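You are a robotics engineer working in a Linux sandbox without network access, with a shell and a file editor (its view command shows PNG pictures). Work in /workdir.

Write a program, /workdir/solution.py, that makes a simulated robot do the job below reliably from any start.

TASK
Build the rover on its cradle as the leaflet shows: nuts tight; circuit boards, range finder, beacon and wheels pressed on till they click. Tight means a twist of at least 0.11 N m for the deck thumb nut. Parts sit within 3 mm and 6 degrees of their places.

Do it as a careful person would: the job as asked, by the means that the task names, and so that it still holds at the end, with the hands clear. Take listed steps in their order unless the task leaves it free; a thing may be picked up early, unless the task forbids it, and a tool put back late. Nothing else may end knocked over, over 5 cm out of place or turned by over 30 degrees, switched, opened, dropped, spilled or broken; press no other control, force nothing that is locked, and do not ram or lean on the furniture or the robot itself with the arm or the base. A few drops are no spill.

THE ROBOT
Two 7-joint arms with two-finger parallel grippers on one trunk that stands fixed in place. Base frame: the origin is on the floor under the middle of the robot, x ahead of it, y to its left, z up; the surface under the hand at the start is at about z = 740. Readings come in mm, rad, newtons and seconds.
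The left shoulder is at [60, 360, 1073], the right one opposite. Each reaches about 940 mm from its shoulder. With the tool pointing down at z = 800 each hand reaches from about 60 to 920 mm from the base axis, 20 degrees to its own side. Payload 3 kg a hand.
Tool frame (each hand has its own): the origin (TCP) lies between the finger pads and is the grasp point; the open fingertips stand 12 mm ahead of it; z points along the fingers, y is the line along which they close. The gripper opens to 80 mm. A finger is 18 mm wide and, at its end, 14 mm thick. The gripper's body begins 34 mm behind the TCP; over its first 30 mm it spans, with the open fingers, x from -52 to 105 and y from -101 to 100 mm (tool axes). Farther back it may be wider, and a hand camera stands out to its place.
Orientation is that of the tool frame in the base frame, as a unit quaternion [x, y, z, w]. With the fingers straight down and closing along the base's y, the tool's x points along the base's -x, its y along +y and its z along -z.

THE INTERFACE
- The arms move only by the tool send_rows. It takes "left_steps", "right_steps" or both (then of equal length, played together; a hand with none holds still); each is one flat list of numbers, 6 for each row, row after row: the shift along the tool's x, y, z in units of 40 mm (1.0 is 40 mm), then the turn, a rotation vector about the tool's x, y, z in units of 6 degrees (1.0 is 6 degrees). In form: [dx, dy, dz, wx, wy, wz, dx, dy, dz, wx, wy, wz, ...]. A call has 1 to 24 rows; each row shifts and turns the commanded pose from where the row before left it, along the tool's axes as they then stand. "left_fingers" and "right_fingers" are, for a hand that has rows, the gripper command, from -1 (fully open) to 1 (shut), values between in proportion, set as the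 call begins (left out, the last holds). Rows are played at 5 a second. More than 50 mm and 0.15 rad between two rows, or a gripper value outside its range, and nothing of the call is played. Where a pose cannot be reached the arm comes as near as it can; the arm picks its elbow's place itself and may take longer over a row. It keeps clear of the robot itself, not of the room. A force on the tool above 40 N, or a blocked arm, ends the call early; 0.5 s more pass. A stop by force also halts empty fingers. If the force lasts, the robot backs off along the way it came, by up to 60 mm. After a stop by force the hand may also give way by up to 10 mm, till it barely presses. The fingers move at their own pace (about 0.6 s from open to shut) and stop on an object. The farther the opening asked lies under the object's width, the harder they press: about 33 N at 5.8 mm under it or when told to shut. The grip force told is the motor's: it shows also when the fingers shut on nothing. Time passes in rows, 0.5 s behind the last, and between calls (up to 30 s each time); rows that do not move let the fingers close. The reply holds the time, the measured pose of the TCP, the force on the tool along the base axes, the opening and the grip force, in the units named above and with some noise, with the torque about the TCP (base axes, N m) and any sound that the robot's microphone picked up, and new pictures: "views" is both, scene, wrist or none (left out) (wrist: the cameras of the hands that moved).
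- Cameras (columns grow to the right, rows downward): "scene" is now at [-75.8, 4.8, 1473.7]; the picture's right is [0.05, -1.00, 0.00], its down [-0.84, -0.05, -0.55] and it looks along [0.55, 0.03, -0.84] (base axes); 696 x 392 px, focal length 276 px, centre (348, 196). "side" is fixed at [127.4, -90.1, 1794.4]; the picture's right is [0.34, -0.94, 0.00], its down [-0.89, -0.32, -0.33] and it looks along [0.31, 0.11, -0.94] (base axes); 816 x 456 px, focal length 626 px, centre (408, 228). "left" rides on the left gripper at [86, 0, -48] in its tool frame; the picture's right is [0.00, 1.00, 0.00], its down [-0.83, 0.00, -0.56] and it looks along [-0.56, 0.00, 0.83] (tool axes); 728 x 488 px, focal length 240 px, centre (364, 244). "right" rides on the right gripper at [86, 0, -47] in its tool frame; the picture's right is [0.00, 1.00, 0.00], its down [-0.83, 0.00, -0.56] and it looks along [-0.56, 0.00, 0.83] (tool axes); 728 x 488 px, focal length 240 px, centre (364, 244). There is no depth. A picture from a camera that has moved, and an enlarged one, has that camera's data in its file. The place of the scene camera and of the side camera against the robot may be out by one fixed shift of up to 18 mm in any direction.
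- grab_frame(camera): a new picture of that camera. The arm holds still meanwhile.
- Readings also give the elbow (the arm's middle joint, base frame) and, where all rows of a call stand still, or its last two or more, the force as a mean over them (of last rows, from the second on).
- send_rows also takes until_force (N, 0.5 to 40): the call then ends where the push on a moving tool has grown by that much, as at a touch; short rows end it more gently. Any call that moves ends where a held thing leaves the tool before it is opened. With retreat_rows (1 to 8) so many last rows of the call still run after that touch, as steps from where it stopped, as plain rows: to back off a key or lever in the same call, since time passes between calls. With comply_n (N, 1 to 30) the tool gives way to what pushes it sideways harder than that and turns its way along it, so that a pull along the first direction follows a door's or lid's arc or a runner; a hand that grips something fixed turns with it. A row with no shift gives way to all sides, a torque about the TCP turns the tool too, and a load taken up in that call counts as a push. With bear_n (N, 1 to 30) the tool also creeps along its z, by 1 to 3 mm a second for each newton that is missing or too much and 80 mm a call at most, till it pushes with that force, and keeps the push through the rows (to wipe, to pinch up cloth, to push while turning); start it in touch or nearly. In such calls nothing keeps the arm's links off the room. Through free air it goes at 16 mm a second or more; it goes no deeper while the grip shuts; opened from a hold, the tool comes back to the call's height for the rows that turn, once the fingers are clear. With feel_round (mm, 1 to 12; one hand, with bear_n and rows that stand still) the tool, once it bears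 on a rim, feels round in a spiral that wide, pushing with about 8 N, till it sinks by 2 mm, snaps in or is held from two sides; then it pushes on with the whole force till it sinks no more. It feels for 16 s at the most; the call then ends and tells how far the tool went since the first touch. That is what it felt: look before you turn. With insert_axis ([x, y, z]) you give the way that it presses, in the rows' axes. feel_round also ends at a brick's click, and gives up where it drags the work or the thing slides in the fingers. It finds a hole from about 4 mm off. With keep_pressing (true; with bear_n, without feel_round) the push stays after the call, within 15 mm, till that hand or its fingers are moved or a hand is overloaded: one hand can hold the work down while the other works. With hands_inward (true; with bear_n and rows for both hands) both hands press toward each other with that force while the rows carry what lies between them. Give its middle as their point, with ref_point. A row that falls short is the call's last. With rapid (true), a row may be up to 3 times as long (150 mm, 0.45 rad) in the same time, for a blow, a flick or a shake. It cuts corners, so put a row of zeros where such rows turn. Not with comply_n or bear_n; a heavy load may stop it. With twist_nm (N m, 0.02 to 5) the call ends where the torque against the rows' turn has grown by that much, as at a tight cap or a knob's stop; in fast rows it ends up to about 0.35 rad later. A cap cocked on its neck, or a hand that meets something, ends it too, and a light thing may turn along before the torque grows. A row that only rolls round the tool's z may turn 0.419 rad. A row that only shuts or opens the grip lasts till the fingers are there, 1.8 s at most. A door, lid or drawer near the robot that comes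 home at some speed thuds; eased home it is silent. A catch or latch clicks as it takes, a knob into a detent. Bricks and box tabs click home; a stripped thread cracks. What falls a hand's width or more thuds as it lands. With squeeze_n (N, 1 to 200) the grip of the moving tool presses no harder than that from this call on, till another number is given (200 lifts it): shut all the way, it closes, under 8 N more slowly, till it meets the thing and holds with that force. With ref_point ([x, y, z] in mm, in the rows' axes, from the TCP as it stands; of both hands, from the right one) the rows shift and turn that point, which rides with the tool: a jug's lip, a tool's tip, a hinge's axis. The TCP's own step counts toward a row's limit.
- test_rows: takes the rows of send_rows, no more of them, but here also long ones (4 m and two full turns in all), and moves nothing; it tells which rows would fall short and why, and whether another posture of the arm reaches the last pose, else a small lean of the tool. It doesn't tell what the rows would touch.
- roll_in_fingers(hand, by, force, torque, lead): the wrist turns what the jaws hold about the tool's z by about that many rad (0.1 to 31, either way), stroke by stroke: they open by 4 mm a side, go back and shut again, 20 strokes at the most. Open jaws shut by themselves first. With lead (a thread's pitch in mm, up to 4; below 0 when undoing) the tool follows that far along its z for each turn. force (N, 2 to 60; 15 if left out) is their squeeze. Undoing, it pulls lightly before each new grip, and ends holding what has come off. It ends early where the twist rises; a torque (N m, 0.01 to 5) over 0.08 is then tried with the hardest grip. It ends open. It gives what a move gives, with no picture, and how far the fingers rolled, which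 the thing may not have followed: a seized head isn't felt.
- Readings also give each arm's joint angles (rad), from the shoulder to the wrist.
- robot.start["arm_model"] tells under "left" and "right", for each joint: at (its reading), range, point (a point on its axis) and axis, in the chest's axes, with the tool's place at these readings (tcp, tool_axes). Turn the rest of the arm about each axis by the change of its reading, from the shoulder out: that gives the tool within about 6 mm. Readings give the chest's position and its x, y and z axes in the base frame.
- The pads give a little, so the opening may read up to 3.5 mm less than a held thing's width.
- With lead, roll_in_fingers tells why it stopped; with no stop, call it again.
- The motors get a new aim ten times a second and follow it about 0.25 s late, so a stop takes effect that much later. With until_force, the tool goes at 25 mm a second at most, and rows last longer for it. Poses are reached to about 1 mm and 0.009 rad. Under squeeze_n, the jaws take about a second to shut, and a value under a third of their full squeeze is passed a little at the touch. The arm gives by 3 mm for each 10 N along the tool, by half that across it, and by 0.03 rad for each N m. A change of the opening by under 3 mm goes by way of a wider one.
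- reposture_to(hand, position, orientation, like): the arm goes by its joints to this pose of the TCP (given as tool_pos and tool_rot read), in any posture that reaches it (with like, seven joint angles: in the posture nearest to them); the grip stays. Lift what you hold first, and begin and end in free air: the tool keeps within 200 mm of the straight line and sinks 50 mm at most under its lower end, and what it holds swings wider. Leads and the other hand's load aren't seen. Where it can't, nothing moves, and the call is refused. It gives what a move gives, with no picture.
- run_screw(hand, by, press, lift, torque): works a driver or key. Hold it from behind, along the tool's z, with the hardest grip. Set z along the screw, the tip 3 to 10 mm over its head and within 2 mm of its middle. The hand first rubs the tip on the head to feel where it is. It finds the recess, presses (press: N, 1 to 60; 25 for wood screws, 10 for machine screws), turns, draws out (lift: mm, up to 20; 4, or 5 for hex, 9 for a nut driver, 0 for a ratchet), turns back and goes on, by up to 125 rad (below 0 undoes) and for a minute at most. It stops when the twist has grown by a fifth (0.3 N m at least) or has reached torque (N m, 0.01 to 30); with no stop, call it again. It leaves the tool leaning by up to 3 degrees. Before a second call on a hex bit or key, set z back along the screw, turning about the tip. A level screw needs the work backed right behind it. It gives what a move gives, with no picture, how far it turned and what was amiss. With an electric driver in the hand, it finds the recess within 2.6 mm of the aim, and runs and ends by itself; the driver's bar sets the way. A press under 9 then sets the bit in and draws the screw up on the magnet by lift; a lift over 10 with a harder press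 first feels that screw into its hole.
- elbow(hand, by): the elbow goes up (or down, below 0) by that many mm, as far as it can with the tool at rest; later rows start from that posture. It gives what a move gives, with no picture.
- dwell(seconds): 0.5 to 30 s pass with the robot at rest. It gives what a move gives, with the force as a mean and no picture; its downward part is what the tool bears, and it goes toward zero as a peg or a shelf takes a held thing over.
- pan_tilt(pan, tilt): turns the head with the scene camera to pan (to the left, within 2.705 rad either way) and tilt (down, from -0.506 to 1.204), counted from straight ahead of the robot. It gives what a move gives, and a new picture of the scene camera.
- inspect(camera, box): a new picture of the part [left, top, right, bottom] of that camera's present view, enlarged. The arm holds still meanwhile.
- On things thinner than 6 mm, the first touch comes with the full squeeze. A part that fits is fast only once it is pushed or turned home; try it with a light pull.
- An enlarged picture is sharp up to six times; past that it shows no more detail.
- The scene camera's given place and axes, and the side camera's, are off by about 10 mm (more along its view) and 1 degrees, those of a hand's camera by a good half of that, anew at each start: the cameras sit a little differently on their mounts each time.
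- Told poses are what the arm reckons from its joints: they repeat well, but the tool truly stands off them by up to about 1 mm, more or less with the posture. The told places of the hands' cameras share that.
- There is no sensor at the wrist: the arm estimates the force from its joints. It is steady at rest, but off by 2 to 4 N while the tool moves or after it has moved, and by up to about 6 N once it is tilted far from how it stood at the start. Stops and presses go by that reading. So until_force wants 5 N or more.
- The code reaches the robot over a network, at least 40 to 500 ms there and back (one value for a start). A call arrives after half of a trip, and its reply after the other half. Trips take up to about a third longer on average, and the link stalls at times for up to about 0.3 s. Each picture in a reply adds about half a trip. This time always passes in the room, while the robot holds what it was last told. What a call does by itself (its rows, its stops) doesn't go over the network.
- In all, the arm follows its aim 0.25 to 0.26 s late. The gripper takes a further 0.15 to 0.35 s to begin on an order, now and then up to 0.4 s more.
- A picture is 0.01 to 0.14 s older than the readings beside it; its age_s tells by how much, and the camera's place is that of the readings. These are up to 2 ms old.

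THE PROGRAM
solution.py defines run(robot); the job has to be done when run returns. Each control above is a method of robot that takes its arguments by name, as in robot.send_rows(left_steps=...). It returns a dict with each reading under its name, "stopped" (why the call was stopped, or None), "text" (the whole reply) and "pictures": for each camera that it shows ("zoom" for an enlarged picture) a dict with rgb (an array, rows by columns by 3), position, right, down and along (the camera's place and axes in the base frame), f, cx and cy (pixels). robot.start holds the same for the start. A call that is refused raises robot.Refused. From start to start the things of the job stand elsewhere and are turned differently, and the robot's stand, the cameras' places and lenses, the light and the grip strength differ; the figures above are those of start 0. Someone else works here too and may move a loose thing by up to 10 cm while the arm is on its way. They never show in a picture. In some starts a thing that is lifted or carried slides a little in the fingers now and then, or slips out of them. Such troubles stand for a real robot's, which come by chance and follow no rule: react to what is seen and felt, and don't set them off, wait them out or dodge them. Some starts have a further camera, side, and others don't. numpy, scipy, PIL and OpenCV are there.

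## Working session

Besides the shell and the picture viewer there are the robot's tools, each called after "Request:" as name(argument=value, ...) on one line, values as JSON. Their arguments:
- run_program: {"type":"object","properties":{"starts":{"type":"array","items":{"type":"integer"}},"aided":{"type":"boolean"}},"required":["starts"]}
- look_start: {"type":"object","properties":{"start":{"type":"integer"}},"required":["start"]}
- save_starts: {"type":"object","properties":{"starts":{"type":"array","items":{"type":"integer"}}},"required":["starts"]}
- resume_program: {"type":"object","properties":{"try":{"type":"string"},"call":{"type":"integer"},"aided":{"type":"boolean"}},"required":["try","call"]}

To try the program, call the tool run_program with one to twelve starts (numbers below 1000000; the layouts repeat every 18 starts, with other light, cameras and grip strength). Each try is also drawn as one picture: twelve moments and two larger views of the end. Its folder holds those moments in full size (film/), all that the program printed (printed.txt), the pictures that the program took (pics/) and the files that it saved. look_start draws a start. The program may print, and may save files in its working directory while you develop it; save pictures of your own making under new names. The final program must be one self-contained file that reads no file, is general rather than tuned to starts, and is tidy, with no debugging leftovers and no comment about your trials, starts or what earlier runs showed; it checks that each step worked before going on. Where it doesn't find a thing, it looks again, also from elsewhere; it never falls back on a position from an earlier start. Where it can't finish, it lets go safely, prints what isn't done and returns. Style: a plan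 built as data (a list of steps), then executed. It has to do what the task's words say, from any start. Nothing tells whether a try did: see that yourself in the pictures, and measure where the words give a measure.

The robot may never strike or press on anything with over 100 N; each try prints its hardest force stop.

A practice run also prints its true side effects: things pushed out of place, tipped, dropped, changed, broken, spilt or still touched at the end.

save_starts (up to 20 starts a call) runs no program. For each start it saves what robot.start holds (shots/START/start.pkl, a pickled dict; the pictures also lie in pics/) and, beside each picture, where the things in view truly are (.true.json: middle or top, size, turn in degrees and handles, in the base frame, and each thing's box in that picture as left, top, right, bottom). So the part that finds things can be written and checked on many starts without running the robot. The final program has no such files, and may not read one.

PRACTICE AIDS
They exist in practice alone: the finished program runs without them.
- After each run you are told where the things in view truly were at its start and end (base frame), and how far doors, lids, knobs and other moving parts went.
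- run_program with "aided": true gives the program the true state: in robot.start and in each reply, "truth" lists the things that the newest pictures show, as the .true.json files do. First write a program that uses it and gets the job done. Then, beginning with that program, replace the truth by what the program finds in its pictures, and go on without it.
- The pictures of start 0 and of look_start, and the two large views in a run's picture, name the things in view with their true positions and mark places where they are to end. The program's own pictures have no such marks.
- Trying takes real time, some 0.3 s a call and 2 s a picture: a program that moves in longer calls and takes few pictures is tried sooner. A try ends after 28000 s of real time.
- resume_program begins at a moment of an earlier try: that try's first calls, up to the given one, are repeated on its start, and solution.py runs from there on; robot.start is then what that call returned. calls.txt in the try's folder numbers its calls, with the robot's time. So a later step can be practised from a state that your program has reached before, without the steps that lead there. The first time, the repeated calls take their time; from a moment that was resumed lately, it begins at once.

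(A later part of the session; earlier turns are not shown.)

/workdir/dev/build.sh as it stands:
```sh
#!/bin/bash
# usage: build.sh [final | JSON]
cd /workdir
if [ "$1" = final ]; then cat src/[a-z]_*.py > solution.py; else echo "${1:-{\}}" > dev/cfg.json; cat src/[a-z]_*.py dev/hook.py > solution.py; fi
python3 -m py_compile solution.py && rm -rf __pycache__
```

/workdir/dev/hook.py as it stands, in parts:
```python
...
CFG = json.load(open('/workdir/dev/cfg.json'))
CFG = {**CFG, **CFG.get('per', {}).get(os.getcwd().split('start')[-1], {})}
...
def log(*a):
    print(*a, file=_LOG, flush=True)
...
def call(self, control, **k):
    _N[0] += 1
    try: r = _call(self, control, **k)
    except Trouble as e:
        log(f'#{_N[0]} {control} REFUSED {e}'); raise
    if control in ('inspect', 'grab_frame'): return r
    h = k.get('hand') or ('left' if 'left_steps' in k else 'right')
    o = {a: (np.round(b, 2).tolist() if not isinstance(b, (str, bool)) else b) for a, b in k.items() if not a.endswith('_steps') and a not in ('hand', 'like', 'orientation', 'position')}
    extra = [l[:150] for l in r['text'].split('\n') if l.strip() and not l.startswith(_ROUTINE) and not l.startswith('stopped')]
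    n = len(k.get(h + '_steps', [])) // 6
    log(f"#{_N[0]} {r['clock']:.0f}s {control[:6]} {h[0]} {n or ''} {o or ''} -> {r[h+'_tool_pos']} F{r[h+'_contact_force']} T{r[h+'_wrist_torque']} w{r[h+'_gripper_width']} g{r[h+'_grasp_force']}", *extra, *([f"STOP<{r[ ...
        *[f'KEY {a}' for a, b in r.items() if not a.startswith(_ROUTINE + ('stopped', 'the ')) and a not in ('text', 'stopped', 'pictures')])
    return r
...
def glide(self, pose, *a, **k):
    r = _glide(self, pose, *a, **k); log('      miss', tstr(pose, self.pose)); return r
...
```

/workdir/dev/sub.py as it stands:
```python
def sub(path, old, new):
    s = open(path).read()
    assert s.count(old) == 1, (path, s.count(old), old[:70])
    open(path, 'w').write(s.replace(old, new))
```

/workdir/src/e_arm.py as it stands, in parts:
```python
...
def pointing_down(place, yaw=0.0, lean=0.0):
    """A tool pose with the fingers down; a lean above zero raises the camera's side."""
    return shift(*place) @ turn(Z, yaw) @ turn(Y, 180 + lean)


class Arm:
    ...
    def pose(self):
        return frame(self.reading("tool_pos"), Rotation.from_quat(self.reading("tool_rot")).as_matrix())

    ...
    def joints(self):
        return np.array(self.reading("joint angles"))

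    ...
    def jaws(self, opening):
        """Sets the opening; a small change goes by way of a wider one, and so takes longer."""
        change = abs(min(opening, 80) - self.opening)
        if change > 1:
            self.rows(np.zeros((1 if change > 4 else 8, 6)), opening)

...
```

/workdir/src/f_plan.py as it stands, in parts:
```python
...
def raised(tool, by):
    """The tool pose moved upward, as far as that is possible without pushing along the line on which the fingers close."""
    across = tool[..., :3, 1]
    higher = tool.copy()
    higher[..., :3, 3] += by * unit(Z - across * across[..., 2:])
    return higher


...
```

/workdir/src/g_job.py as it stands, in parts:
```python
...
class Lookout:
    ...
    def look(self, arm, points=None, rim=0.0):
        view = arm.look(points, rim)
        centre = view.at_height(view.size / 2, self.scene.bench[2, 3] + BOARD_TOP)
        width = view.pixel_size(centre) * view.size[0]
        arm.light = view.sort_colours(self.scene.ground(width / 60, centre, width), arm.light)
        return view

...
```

View /workdir/runs/021_start181/film.png

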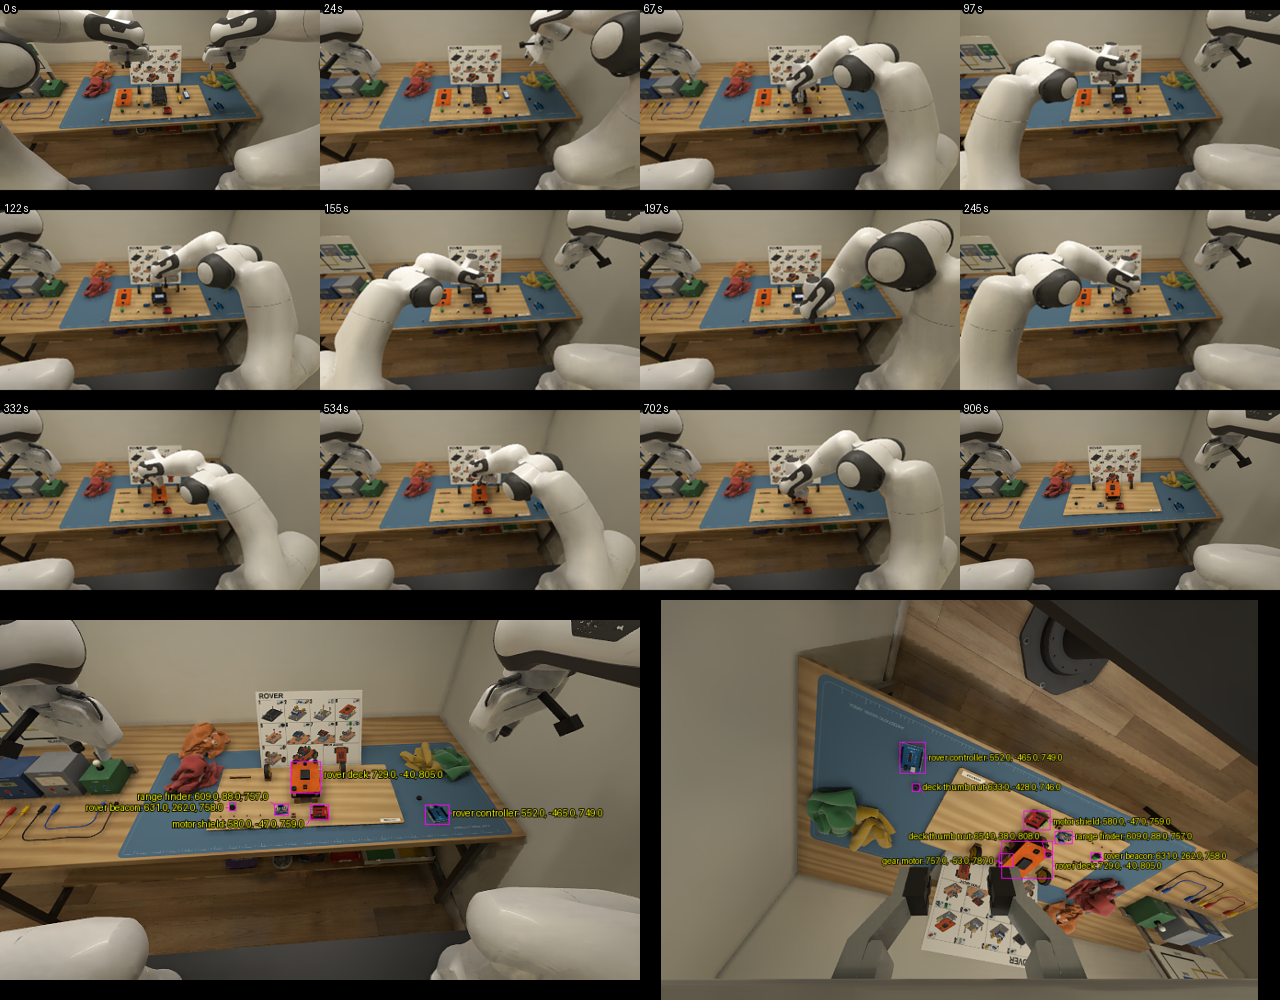

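```bash
cd /workdir; ls runs/021_start181 | head -40 | tr '\n' ' '; grep "plan right nut direct=True" runs/021_start181/log.txt | cut -c1-220; grep "plan right nut direct=True" runs/021_start194/log.txt | cut -c1-220; python - <<'E'
import pickle,numpy as np
np.set_printoptions(precision=2,suppress=True,linewidth=200)
s=pickle.load(open('/workdir/shots/0/start.pkl','rb'))
print(np.array(s['arm_model']['right']['range']).T)
import glob
for r in ('181','194'):
  for f in sorted(glob.glob(f'/workdir/runs/021_start{r}/state_*.pkl'),key=lambda p:int(p.split('_')[-1][:-4]))[-3:]:
    d=pickle.load(open(f,'rb'))['start']; print(f[-22:],np.array(d['right_joint angles']),np.array(d['right_tool_pos']),d['right_elbow'])
E
python - <<'E'
exec(open('/workdir/dev/sub.py').read())
sub('/workdir/dev/hook.py',"""g{r[h+'_grasp_force']}", *extra,""","""g{r[h+'_grasp_force']}", *([f"q{np.array(r[h+'_joint angles'])}"] if control in ('roll_in_fingers', 'elbow') or 'bear_n' in k or CFG.get('joints') else []), *extra,""")
sub('/workdir/dev/hook.py',"""'stopped', 'the ')) and""","""'stopped', 'the ', 'fingers rolled', 'strokes', 'stops so')) and""")
sub('/workdir/dev/hook.py',"""and not l.startswith('stopped')]""","""and not l.startswith(('stopped', 'stops so'))]""")
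E
```

```text
calls.txt film film.png log.txt my pics printed.txt solution.py state_110.pkl state_131.pkl state_151.pkl state_173.pkl state_193.pkl state_222.pkl state_25.pkl state_250.pkl state_46.pkl state_67.pkl state_88.pkl    plan right nut direct=True w=19 take [ 746.87 -259.01  765.15] [180.    0.  112.1] leave [755.55 -10.23 818.84] [179.9  -0.  135.2] q=[0.47 1.08 0.   1.03 0.   1.04 1.25] 0.1s
   plan right nut direct=True w=19 take [ 483.57 -209.53  762.12] [-180.     0.  -131.7] leave [755.55 -10.23 815.84] [-180.     0.1 -119.8] q=[ 0.47  1.08  0.    1.02  0.    1.03 -0.58] 0.2s
   plan right nut direct=True w=19 take [ 484.66 -283.83  762.15] [-180.     0.  -140.4] leave [755.55 -10.23 815.84] [-180.     0.1 -119.8] q=[ 0.47  1.08  0.    1.02  0.    1.03 -0.58] 0.2s
   plan right nut direct=True w=19 take [ 633.14 -426.39  754.15] [-180.     0.  -151.1] leave [755.55 -10.23 815.84] [-180.     0.1 -119.8] q=[ 0.47  1.08  0.    1.02  0.    1.03 -0.58] 0.2s
   plan right nut direct=True w=19 take [ 746.24 -259.45  765.15] [180.    0.  110.1] leave [755.55 -10.23 818.84] [179.9  -0.  135.2] q=[0.47 1.08 0.   1.03 0.   1.04 1.25] 0.2s
   plan right nut direct=True w=19 take [ 483.57 -209.53  762.21] [180.    0.  -11.7] leave [755.41 -89.85 815.4 ] [-180.     0.1  -14.9] q=[ 0.37  0.94  0.    1.29  0.    0.91 -2.51] 0.3s
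   plan right nut direct=True w=19 take [ 484.66 -283.83  762.24] [180.    0.  -20.4] leave [755.41 -89.85 815.4 ] [-180.     0.1  -14.9] q=[ 0.37  0.94  0.    1.29  0.    0.91 -2.51] 0.3s
   plan right nut direct=True w=19 take [ 633.14 -426.39  754.24] [180.    0.  133.9] leave [755.41 -89.85 815.4 ] [180.   -0.1 165.1] q=[0.37 0.94 0.   1.29 0.   0.91 0.63] 0.2s
   plan right nut direct=True w=19 take [ 481.91 -210.87  762.21] [180.    0.  -21.2] leave [755.41 -89.85 815.4 ] [-180.     0.1  -14.9] q=[ 0.37  0.94  0.    1.29  0.    0.91 -2.51] 0.3s
   plan right nut direct=True w=19 take [ 484.66 -283.83  762.01] [180.    0.  -50.4] leave [603.75  -9.47 814.99] [-180.    -0.1  -30.8] q=[ 0.57  0.65 -0.    1.83 -0.    0.66 -2.03] 0.5s
   plan right nut direct=True w=19 take [ 633.14 -426.39  754.01] [-180.     0.   178.9] leave [603.75  -9.47 814.99] [-179.9    0.1 -135.8] q=[ 0.57  0.65 -0.    1.83 -0.    0.66 -0.2 ] 0.2s
   plan right nut direct=True w=19 take [ 483.16 -286.88  762.01] [180.    0.  -53.7] leave [603.75  -9.47 814.99] [-180.    -0.1  -30.8] q=[ 0.57  0.65 -0.    1.83 -0.    0.66 -2.03] 0.4s
   plan right nut direct=True w=19 take [ 634.79 -243.12  762.01] [-180.     0.   -91.7] leave [ 757.19 -110.09  815.13] [180.   -0.  -90.2] q=[ 0.34  0.92 -0.    1.33 -0.    0.89 -1.22] 0.1s
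   plan right nut direct=True w=19 take [ 586.93 -261.24  762.01] [-180.     0.  -146.2] leave [ 757.19 -110.09  815.13] [-180.    -0.  -135.2] q=[ 0.34  0.92 -0.    1.33 -0.    0.89 -0.44] 0.2s
   plan right nut direct=True w=19 take [ 460.41 -134.85  754.01] [-180.     0.  -176.3] leave [ 757.19 -110.09  815.13] [-180.    -0.   164.8] q=[ 0.34  0.92 -0.    1.33 -0.    0.89  0.61] 0.2s
   plan right nut direct=True w=19 take [ 634.52 -244.54  767.01] [-180.     0.   -94.5] leave [ 757.19 -110.09  820.13] [180.   -0.  -90.2] q=[ 0.34  0.91 -0.    1.33 -0.    0.9  -1.22] 0.1s
   plan right nut direct=True w=19 take [ 586.93 -261.24  762.36] [-180.     0.  -146.2] leave [ 756.64 -190.05  815.8 ] [-180.    -0.1 -135.2] q=[ 0.24  0.84 -0.    1.47 -0.    0.83 -0.54] 0.3s
   plan right nut direct=True w=19 take [ 460.41 -134.85  754.36] [-180.     0.  -176.3] leave [ 756.64 -190.05  815.8 ] [-180.    -0.   164.8] q=[ 0.24  0.84 -0.    1.47 -0.    0.83  0.51] 0.3s
   plan right nut direct=True w=19 take [ 585.28 -262.18  762.36] [-180.     0.  -153.2] leave [ 756.64 -190.05  815.8 ] [-180.    -0.1 -135.2] q=[ 0.24  0.84 -0.    1.47 -0.    0.83 -0.54] 0.2s
[[-2.86 -1.73 -2.86  0.1  -2.86 -0.58 -3.65]
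 [ 2.86  1.73  2.86  3.04  2.86  3.12  2.08]]
start181/state_193.pkl [-0.1  -0.69 -0.01  2.43 -0.01  1.41 -0.55] [ 399.9 -400.1 1179.7] [-78.1, -345.9, 1368.9]
start181/state_222.pkl [ 0.32  1.02  0.25  1.03 -0.24  1.11 -0.85] [755.  -10.  864.3] [348.9, -243.0, 1170.2]
start181/state_250.pkl [ 0.34  0.86  0.04  1.31 -0.04  0.98  0.26] [755.8 -92.  864.1] [334.7, -260.1, 1217.0]
start194/state_169.pkl [-0.1  -0.69 -0.01  2.43 -0.01  1.4  -0.55] [ 399.9 -399.9 1180. ] [-78.0, -347.0, 1368.9]
start194/state_190.pkl [ 0.31  0.6   0.02  1.79 -0.01  0.76 -1.24] [ 680.8 -150.1  856.6] [294.0, -284.0, 1288.1]
start194/state_226.pkl [ 0.14  0.86  0.28  1.34 -0.25  0.98 -0.92] [ 756.2 -110.9  864.1] [345.0, -296.1, 1220.0]
```

```bash
cd /workdir; python - <<'E'
import glob,re,collections
import numpy as np
rows=[]
for f in sorted(glob.glob('/workdir/runs/01[6-9]*/log.txt')+glob.glob('/workdir/runs/02[01]*/log.txt')):
    txt=open(f).read(); st=f.split('/')[3][4:]
    for part in txt.split('=== ')[1:]:
        if ' nut after' not in part.split('\n')[0]: continue
        q=re.findall(r'plan (\w+) nut direct=True.*q=\[(.*?)\]',part)
        rolls=re.findall(r'roll_i (\w).*?-> \[(.*?)\].*?w([\d.]+) g.*?fingers rolled: ([\d.]+) strokes: (\d+)(.*)',part)
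        if not rolls: continue
        g=re.findall(r"_fingers': 1.0\}.*?w1[789].\d g([\d.]+)",part)
        P=np.array([np.array(r[1].split(),float) for r in rolls])
        tot=sum(float(r[3]) for r in rolls); 
        rows.append((st,part.split(' nut')[0],rolls[0][0],float(g[-1]) if g else 0,tot,len(rolls),np.linalg.norm(P[:,:2]-np.median(P[:,:2],axis=0),axis=1).max(),P[0],' '.join(f"{float(r[3]):.1f}/{r[4]}{'*' if 'twist' in r[5] else ''}" for r in rolls[3:]),np.array(q[-1][1].split(),float)))
print(len(rows))
T=np.array([r[4] for r in rows]); print('total rolled',np.percentile(T,[0,10,50,75,90,95,100]).round(1))
print('wander',np.percentile([r[6] for r in rows],[50,90,99,100]).round(1))
G=np.array([r[3] for r in rows]); print('grip',np.percentile(G,[0,10,50,90,100]))
for r in rows:
    if r[4]>48 or r[6]>4: print(r[0],r[1],r[2],'g',r[3],'tot',round(r[4],1),'wander',r[6].round(1),r[7].round(0),r[8][:90])
for lo,hi in ((0,34),(34,38),(38,42),(42,60)):
    m=(G>=lo)&(G<hi); print(lo,hi,m.sum(),np.percentile(T[m],[50,90,100]).round(1) if m.any() else '')
E
```

```text
Traceback (most recent call last):
  File "<stdin>", line 12, in <module>
ValueError: could not convert string to float: '705.8,'
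```

```bash
cd /workdir; cat > dev/nuts.py <<'E'
import glob,re,collections,sys
import numpy as np
rows=[]; num=lambda s:np.array(s.replace(',',' ').split(),float)
for f in sorted(f for p in sys.argv[1:] for f in glob.glob(f'/workdir/runs/{p}*/log.txt')):
    txt=open(f).read(); st=f.split('/')[3][4:]
    for part in txt.split('=== ')[1:]:
        if ' nut after' not in part.split('\n')[0]: continue
        rolls=re.findall(r'roll_i (\w).*?-> \[(.*?)\].*?w([\d.]+) g.*?fingers rolled: ([\d.]+) strokes: (\d+)(.*)',part)
        if not rolls: continue
        g=re.findall(r"_fingers': 1.0\}.*?w1[789].\d g([\d.]+)",part)
        P=np.array([num(r[1]) for r in rolls])
        tot=sum(float(r[3]) for r in rolls); 
        rows.append((st,part.split(' nut')[0],rolls[0][0],float(g[-1]) if g else 0,tot,len(rolls),np.linalg.norm(P[:,:2]-np.median(P[:,:2],axis=0),axis=1).max(),P[0],' '.join(f"{float(r[3]):.1f}/{r[4]}{'*' if 'twist' in r[5] else ''}" for r in rolls[3:])))
print(len(rows))
T=np.array([r[4] for r in rows]); print('total rolled',np.percentile(T,[0,10,50,75,90,95,100]).round(1))
print('wander',np.percentile([r[6] for r in rows],[50,90,99,100]).round(1))
G=np.array([r[3] for r in rows]); print('grip',np.percentile(G,[0,10,50,90,100]))
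for r in rows:
    if r[4]>48 or r[6]>4: print(r[0],r[1],r[2],'g',r[3],'tot',round(r[4],1),'wander',r[6].round(1),r[7].round(0),r[8][:90])
for lo,hi in ((0,30),(30,34),(34,38),(38,42),(42,60)):
    m=(G>=lo)&(G<hi); print(lo,hi,m.sum(),np.percentile(T[m],[50,90,100]).round(1) if m.any() else '')
E
python dev/nuts.py 018 019 020 021
```

```text
177
total rolled [ 32.5  37.8  38.1  38.2  42.   47.4 112.2]
wander [0.9 1.6 2.3 3. ]
grip [20.6 22.9 33.2 43.7 45.4]
start130 front left r g 26.7 tot 50.3 wander 1.1 [ 454. -112.  819.] 7.1/7* 3.2/4* 0.4/2* 7.2/7*
start152 front right r g 26.8 tot 49.5 wander 0.8 [500. -93. 819.] 5.9/4* 10.7/8* 0.4/2* 0.0/2*
start160 front right r g 44.3 tot 54.8 wander 0.9 [496. -94. 820.] 5.7/5* 3.1/4* 4.1/5* 9.4/6*
start191 rear left l g 27.3 tot 78.3 wander 1.7 [553.  42. 824.] 6.2/5* 11.2/8 9.5/8* 12.0/8* 6.9/8*
start191 rear right r g 26.7 tot 61.5 wander 1.8 [553. -41. 820.] 8.3/8* 5.8/5* 5.8/5* 9.1/8*
start191 front left r g 26.5 tot 75.5 wander 1.4 [402.  38. 821.] 5.4/5* 1.7/4* 0.6/2* 12.6/7 13.0/6 7.0/8 2.7/5*
start191 front right r g 27.2 tot 64.2 wander 1.6 [402. -41. 820.] 4.7/4* 13.0/7 4.1/5* 7.8/5* 2.0/4*
start194 rear left r g 26.8 tot 66.8 wander 1.3 [ 756. -112.  824.] 9.0/8* 3.2/5* 9.5/8* 10.5/8 2.2/4*
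start194 rear right r g 27.1 tot 112.2 wander 1.3 [ 756. -191.  819.] 9.2/9 8.5/8 11.0/9 1.1/4* 9.4/8 13.0/7 12.0/8 3.7/4* 11.9/8
0 30 66 [ 38.2  49.9 112.2]
30 34 27 [38.1 38.3 46.9]
34 38 14 [37.9 38.1 38.1]
38 42 42 [38.  38.2 38.6]
42 60 28 [38.2 43.6 54.8]
```

```bash
cd /workdir; ls dev/*.py; cat > dev/exp_roll.py <<'E'
arm = b.arms[1]; log('start', arm.joints, arm.pose[:3, 3], robot.start['clock'])
station = CFG['station']
for by, torque, dz in CFG['rolls']:
    if by == 0:
        b.link.call('dwell', seconds=torque); continue
    arm.jaws(31)
    arm.glide(pointing_down(np.add(station, (0, 0, dz)), np.degrees(np.arctan2(-arm.pose[0, 1], arm.pose[1, 1]))), until_force=8)
    r = b.link.call('roll_in_fingers', hand='right', by=by, force=20, torque=torque, lead=0.8)
    if 'nothing' in (r['stopped'] or ''): log(r['text']); break
arm.jaws(31); arm.glide(raised(arm.pose, 60)); b.look(arm)
E
dev/build.sh '{"try":"021_start181","call":273,"state":250,"exp":"exp_roll.py","joints":1,"station":[603.6,-12.6,819.1],"rolls":[[13,0.17,0],[13,0.17,0],[13,0.17,0]]}'
```

```text
dev/colours.py
dev/diag.py
dev/dlib.py
dev/e1.py
dev/e2.py
dev/e3.py
dev/e4.py
dev/e5.py
dev/hook.py
dev/kin0.py
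dev/label.py
dev/layouts.py
dev/m_chassis.py
dev/m_parts.py
dev/nuts.py
dev/nutz.py
dev/ov.py
dev/palette.py
dev/pfit.py
dev/slides.py
dev/slips.py
dev/spk.py
dev/sub.py
dev/t.py
dev/t2.py
dev/t3.py
dev/t4.py
dev/t_hand.py
dev/t_plan.py
dev/t_rand.py
dev/t_survey.py
dev/x1.py
dev/xlib.py
```

Request:
resume_program(try="021_start181", call=273)

```text
start 181: the program ran to its end; ended at 867 s after 5 calls; force stops 0; side effects: none; picture: runs/022_start181/film.png
truly, at the start (base frame, mm): gear motor middle [631.0, 106.0, 759.0], turned 88.0 degrees; gear motor middle [632.0, -205.0, 759.0], turned 92.0 degrees; battery pack middle [677.0, -257.0, 757.0], turned 5.0 degrees; deck spacer middle [488.0, 329.0, 751.0], turned 58.0 degrees; deck spacer middle [544.0, 101.0, 759.0], turned 86.0 degrees; deck spacer middle [812.0, 8.0, 751.0], turned -31.0 degrees; deck spacer middle [463.0, -101.0, 751.0], turned 118.0 degrees; rover deck middle [690.0, 212.0, 764.0], turned -90.0 degrees; deck thumb nut middle [633.0, -428.0, 746.0], turned -167.0 degrees; deck thumb nut middle [747.0, -260.0, 754.0], turned -85.0 degrees; deck thumb nut middle [482.0, -210.0, 754.0], turned 129.0 degrees; deck thumb nut middle [483.0, -285.0, 754.0], turned -24.0 degrees; rover controller middle [552.0, -465.0, 749.0], turned -81.0 degrees; motor shield middle [533.0, -95.0, 759.0], turned 179.0 degrees; range finder middle [586.0, 43.0, 769.0], turned 95.0 degrees; rover beacon middle [553.0, 210.0, 765.0], turned 86.0 degrees
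truly, at the end (base frame, mm): gear motor middle [761.0, 38.0, 787.0], turned 58.0 degrees; gear motor middle [757.0, -55.0, 787.0], turned 119.0 degrees; battery pack middle [691.0, -6.0, 785.0], turned -92.0 degrees; deck spacer middle [652.0, -44.0, 787.0], turned 25.0 degrees; deck spacer middle [803.0, -50.0, 787.0], turned 89.0 degrees; deck spacer middle [806.0, 29.0, 787.0], turned -2.0 degrees; deck spacer middle [654.0, 36.0, 787.0], turned 122.0 degrees; rover deck middle [729.0, -7.0, 805.0], turned -92.0 degrees; deck thumb nut middle [633.0, -428.0, 746.0], turned -167.0 degrees; deck thumb nut middle [806.0, 30.0, 807.0], turned -97.0 degrees; deck thumb nut middle [803.0, -50.0, 807.0], turned 99.0 degrees; deck thumb nut middle [654.0, 35.0, 808.0], turned -66.0 degrees; rover controller middle [552.0, -465.0, 749.0], turned -81.0 degrees; motor shield middle [579.0, -48.0, 759.0], turned 178.0 degrees; range finder middle [610.0, 86.0, 757.0], turned 94.0 degrees; rover beacon middle [632.0, 260.0, 758.0], turned 99.0 degrees
```

```bash
cd /workdir; cat runs/022_start181/log.txt | cut -c1-260
```

```text
start [ 0.86  0.67 -0.31  1.83  0.3   0.68  2.03] [603.7 -12.6 819.1] 680.5
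#274 827s send_r r 1 {'until_force': 8} -> [603.4, -12.9, 819.4] F[0.9, -0.6, -4.5] T[0.18, 0.32, -0.25] w30.7 g0.0 q[ 0.89  0.68 -0.34  1.83  0.34  0.7   2.  ]
      miss [-0.2 -0.3  0.3] [0.  0.2 0. ]
#275 864s roll_i r  {'by': 13, 'force': 20, 'torque': 0.17, 'lead': 0.8} -> [602.1, -12.8, 821.0] F[1.0, -0.5, -2.5] T[0.19, 0.13, -0.19] w0.0 g15.5 q[ 0.33  0.66  0.26  1.82 -0.27  0.71 -0.77] fingers rolled: 0.0 strokes: 0 STOP<the grip shut on nothing>
clock: 864.3
left_tool_pos: [399.8, 400.2, 1179.8]
left_tool_rot: [0.216, 0.976, 0.0, 0.0]
left_contact_force: [-0.5, -0.5, -1.3]
left_mean force: [-0.74, -0.24, -1.04]
left_wrist_torque: [0.05, 0.02, 0.09]
left_gripper_width: 52.5
left_grasp_force: 0.1
left_joint angles: [-0.096, -0.693, -0.016, 2.429, -0.01, 1.405, -0.543]
left_elbow: [-78.0, 348.0, 1368.9]
right_tool_pos: [602.1, -12.8, 821.0]
right_tool_rot: [-0.686, 0.728, -0.006, -0.01]
right_contact_force: [1.0, -0.5, -2.5]
right_mean force: [1.09, -0.6, -2.56]
right_wrist_torque: [0.19, 0.13, -0.19]
right_gripper_width: 0.0
right_grasp_force: 15.5
right_joint angles: [0.328, 0.66, 0.26, 1.82, -0.269, 0.712, -0.768]
right_elbow: [296.1, -256.9, 1274.1]
chest position: [0.1, 0.0, 1072.9]
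chest axes: [[1.0, 0.0, 0.0], [0.0, 1.0, 0.0], [0.0, 0.0, 1.0]]
head pan, tilt: [-0.068, 0.82]
fingers rolled: 0.0
strokes: 0
stopped: the grip shut on nothing
#276 865s send_r r 1 {'right_fingers': 0.22} -> [602.1, -12.8, 821.0] F[1.1, -0.8, -2.1] T[0.23, 0.18, -0.21] w31.0 g0.0 q[ 0.33  0.66  0.26  1.82 -0.27  0.71 -0.77]
#277 867s send_r r 3  -> [602.8, -13.4, 880.9] F[0.2, -0.1, -2.1] T[0.11, 0.08, -0.13] w31.0 g0.1 q[ 0.3   0.55  0.29  1.83 -0.23  0.81 -0.79]
      miss [ 0.4  -0.58 -0.1 ] [ 0.1 -0.1  0. ]
=== end real 1410s cpu 1s
```

```bash
cd /workdir; cat > dev/exp_roll.py <<'E'
arm = b.arms[1]; log('start', arm.joints, arm.pose[:3, 3], robot.start['clock'])
station = CFG['station']
for by, torque, dz, q7 in CFG['rolls']:
    arm.jaws(31)
    for _ in range(3):
        back = np.clip(q7 - arm.joints[6], -2.4, 2.4)
        yaw = np.arctan2(-arm.pose[0, 1], arm.pose[1, 1]) - back
        arm.glide(pointing_down(np.add(station, (0, 0, dz)), np.degrees(yaw)), until_force=8)
        if abs(back) < 2.4: break
    r = b.link.call('roll_in_fingers', hand='right', by=by, force=CFG.get('force', 20), torque=torque, lead=0.8 * np.sign(by))
    if 'nothing' in (r['stopped'] or ''): break
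arm.jaws(31); arm.glide(raised(arm.pose, 60)); b.look(arm)
E
dev/build.sh '{"try":"021_start181","call":273,"state":250,"exp":"exp_roll.py","joints":1,"station":[603.6,-12.6,819.1],"rolls":[[-13,0.17,0,0],[2.6,0.17,0,-2.2],[3.5,0.17,0,-2.2],[5.2,0.17,0,-0.8],[13,0.17,0,-2.2],[13,0.17,0,-2.2]]}'
```

```text
(no output)
```

Request:
resume_program(try="021_start181", call=273)

```text
start 181: the program ran to its end; ended at 985 s after 16 calls; force stops 0; side effects: none; picture: runs/023_start181/film.png
truly, at the start (base frame, mm): gear motor middle [631.0, 106.0, 759.0], turned 88.0 degrees; gear motor middle [632.0, -205.0, 759.0], turned 92.0 degrees; battery pack middle [677.0, -257.0, 757.0], turned 5.0 degrees; deck spacer middle [488.0, 329.0, 751.0], turned 58.0 degrees; deck spacer middle [544.0, 101.0, 759.0], turned 86.0 degrees; deck spacer middle [812.0, 8.0, 751.0], turned -31.0 degrees; deck spacer middle [463.0, -101.0, 751.0], turned 118.0 degrees; rover deck middle [690.0, 212.0, 764.0], turned -90.0 degrees; deck thumb nut middle [633.0, -428.0, 746.0], turned -167.0 degrees; deck thumb nut middle [747.0, -260.0, 754.0], turned -85.0 degrees; deck thumb nut middle [482.0, -210.0, 754.0], turned 129.0 degrees; deck thumb nut middle [483.0, -285.0, 754.0], turned -24.0 degrees; rover controller middle [552.0, -465.0, 749.0], turned -81.0 degrees; motor shield middle [533.0, -95.0, 759.0], turned 179.0 degrees; range finder middle [586.0, 43.0, 769.0], turned 95.0 degrees; rover beacon middle [553.0, 210.0, 765.0], turned 86.0 degrees
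truly, at the end (base frame, mm): gear motor middle [711.0, -5.0, 787.0], turned 60.0 degrees; rover deck middle [681.0, -52.0, 805.0], turned -90.0 degrees; deck thumb nut middle [633.0, -428.0, 746.0], turned -167.0 degrees; deck thumb nut middle [757.0, -12.0, 807.0], turned -95.0 degrees; deck thumb nut middle [757.0, -92.0, 807.0], turned 101.0 degrees; deck thumb nut middle [605.0, -12.0, 807.0], turned -36.0 degrees; rover controller middle [552.0, -465.0, 749.0], turned -81.0 degrees; motor shield middle [534.0, -97.0, 759.0], turned 179.0 degrees; range finder middle [560.0, 39.0, 757.0], turned 95.0 degrees; rover beacon middle [554.0, 208.0, 765.0], turned 86.0 degrees; rover wheel middle [741.0, 99.0, 778.0], turned 0.0 degrees; rover wheel middle [741.0, -202.0, 778.0], turned -1.0 degrees; rover chassis middle [681.0, -52.0, 782.0], turned -90.0 degrees; rover kit board middle [641.0, -52.0, 758.0], turned -90.0 degrees; rover leaflet middle [939.0, -38.0, 873.0], turned -92.0 degrees
```

```bash
cd /workdir; grep -v miss runs/023_start181/log.txt | sed "s/'force': 20, //; s/, 'lead': -*0.8//; s/{'until_force': 8}//; s/  */ /g" | cut -c1-230
```

```text
start [ 0.86 0.67 -0.31 1.83 0.3 0.68 2.03] [603.7 -12.6 819.1] 680.5
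#274 830s send_r r 21 -> [600.9, -12.6, 819.6] F[-1.6, -0.6, -2.3] T[0.25, 0.03, -0.29] w30.7 g0.3 q[ 0.56 0.64 0.01 1.84 -0.01 0.68 0.58] STOP<row 19 (right hand): the force on the tool changed by as much as was asked>
#275 880s roll_i r {'by': -13, 'torque': 0.17} -> [605.4, -9.9, 821.9] F[-0.5, -0.2, -1.1] T[0.31, 0.08, -0.12] w30.7 g0.1 q[-0.02 0.79 0.67 1.77 -0.66 0.83 -2.62] fingers rolled: -13.003 strokes: 5
#276 882s send_r r 5 -> [603.8, -12.2, 819.7] F[0.6, 0.1, -1.9] T[0.17, 0.01, -0.13] w30.4 g0.1 q[ 0.02 0.76 0.6 1.8 -0.59 0.77 -2.24]
#277 890s roll_i r {'by': 2.6, 'torque': 0.17} -> [607.2, -10.2, 819.5] F[0.2, -0.3, -4.0] T[0.16, 0.25, -0.24] w31.0 g0.1 q[ 0.45 0.65 0.13 1.81 -0.12 0.68 0.08] fingers rolled: 2.601 strokes: 2
#278 895s send_r r 23 -> [603.2, -13.0, 819.7] F[0.6, -1.8, -2.6] T[0.29, 0.19, -0.1] w31.0 g0.0 q[ 0.06 0.73 0.55 1.81 -0.54 0.74 -1.95]
#279 904s roll_i r {'by': 3.5, 'torque': 0.17} -> [606.4, -12.6, 819.3] F[-1.0, -0.9, -3.4] T[0.24, -0.03, -0.15] w31.4 g0.2 q[ 0.67 0.65 -0.1 1.82 0.09 0.67 1.16] fingers rolled: 3.491 strokes: 2
#280 908s send_r r 20 -> [604.1, -13.1, 819.0] F[1.3, -1.1, -0.5] T[0.17, 0.4, -0.21] w31.4 g0.0 q[ 0.3 0.66 0.28 1.83 -0.27 0.68 -0.58]
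#281 926s roll_i r {'by': 5.2, 'torque': 0.17} -> [605.0, -12.3, 818.5] F[0.4, 0.0, -1.8] T[0.13, 0.24, -0.12] w31.4 g0.0 q[ 0.67 0.65 -0.11 1.83 0.1 0.67 1.25] fingers rolled: 5.201 strokes: 3
#282 932s send_r r 24 -> [603.8, -11.7, 818.6] F[-1.2, -1.3, -1.3] T[0.18, 0.0, -0.13] w31.4 g0.0 q[ 0.24 0.68 0.35 1.82 -0.34 0.7 -0.87]
#283 935s send_r r 14 -> [603.1, -13.4, 818.4] F[1.5, -0.1, -1.3] T[0.15, 0.32, -0.14] w31.4 g0.0 q[ 0.03 0.75 0.59 1.81 -0.58 0.76 -2.06]
#284 963s roll_i r {'by': 13, 'torque': 0.17} -> [605.3, -12.1, 817.3] F[-0.7, -0.3, -2.6] T[0.22, -0.03, -0.14] w31.0 g0.1 q[ 0.66 0.65 -0.1 1.83 0.09 0.67 1.09] fingers rolled: 7.016 strokes: 4 STOP<the twist at the wrist rose t
#285 968s send_r r 24 -> [603.3, -12.0, 820.0] F[0.2, 0.6, -2.5] T[0.24, 0.18, -0.13] w31.0 g0.0 q[ 0.23 0.68 0.36 1.83 -0.36 0.7 -1.03]
#286 971s send_r r 12 -> [603.9, -12.8, 818.6] F[0.5, -1.3, -2.5] T[0.32, 0.14, -0.19] w31.0 g0.0 q[ 0.04 0.75 0.57 1.81 -0.57 0.75 -2.08]
#287 984s roll_i r {'by': 13, 'torque': 0.17} -> [603.7, -11.8, 818.6] F[0.6, 0.6, -2.4] T[0.11, 0.16, -0.09] w30.1 g0.1 q[ 0.13 0.72 0.47 1.81 -0.46 0.73 -1.58] fingers rolled: 0.384 strokes: 2 STOP<the twist at the wrist rose to
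#288 985s send_r r 3 -> [604.0, -12.0, 877.8] F[1.0, 1.1, -3.2] T[0.05, 0.0, -0.21] w30.1 g0.1 q[ 0.09 0.61 0.53 1.83 -0.4 0.82 -1.62]
=== end real 362s cpu 1s
```

```bash
cd /workdir; ls; wc -l src/*.py dev/hook.py; cat dev/build.sh
```

```text
dev
mont.py
pics
runs
shots
solution.py
src
src_old
src_old2
src_old3
src_old4
src_old5
src_old6
src_old7
start0
v
   189 src/a_geom.py
   252 src/b_view.py
   142 src/c_parts.py
   278 src/d_find.py
   164 src/e_arm.py
   188 src/f_plan.py
   510 src/g_job.py
   158 dev/hook.py
  1881 total
#!/bin/bash
# usage: build.sh [final | JSON]
cd /workdir
if [ "$1" = final ]; then cat src/[a-z]_*.py > solution.py; else echo "${1:-{\}}" > dev/cfg.json; cat src/[a-z]_*.py dev/hook.py > solution.py; fi
python3 -m py_compile solution.py && rm -rf __pycache__
```

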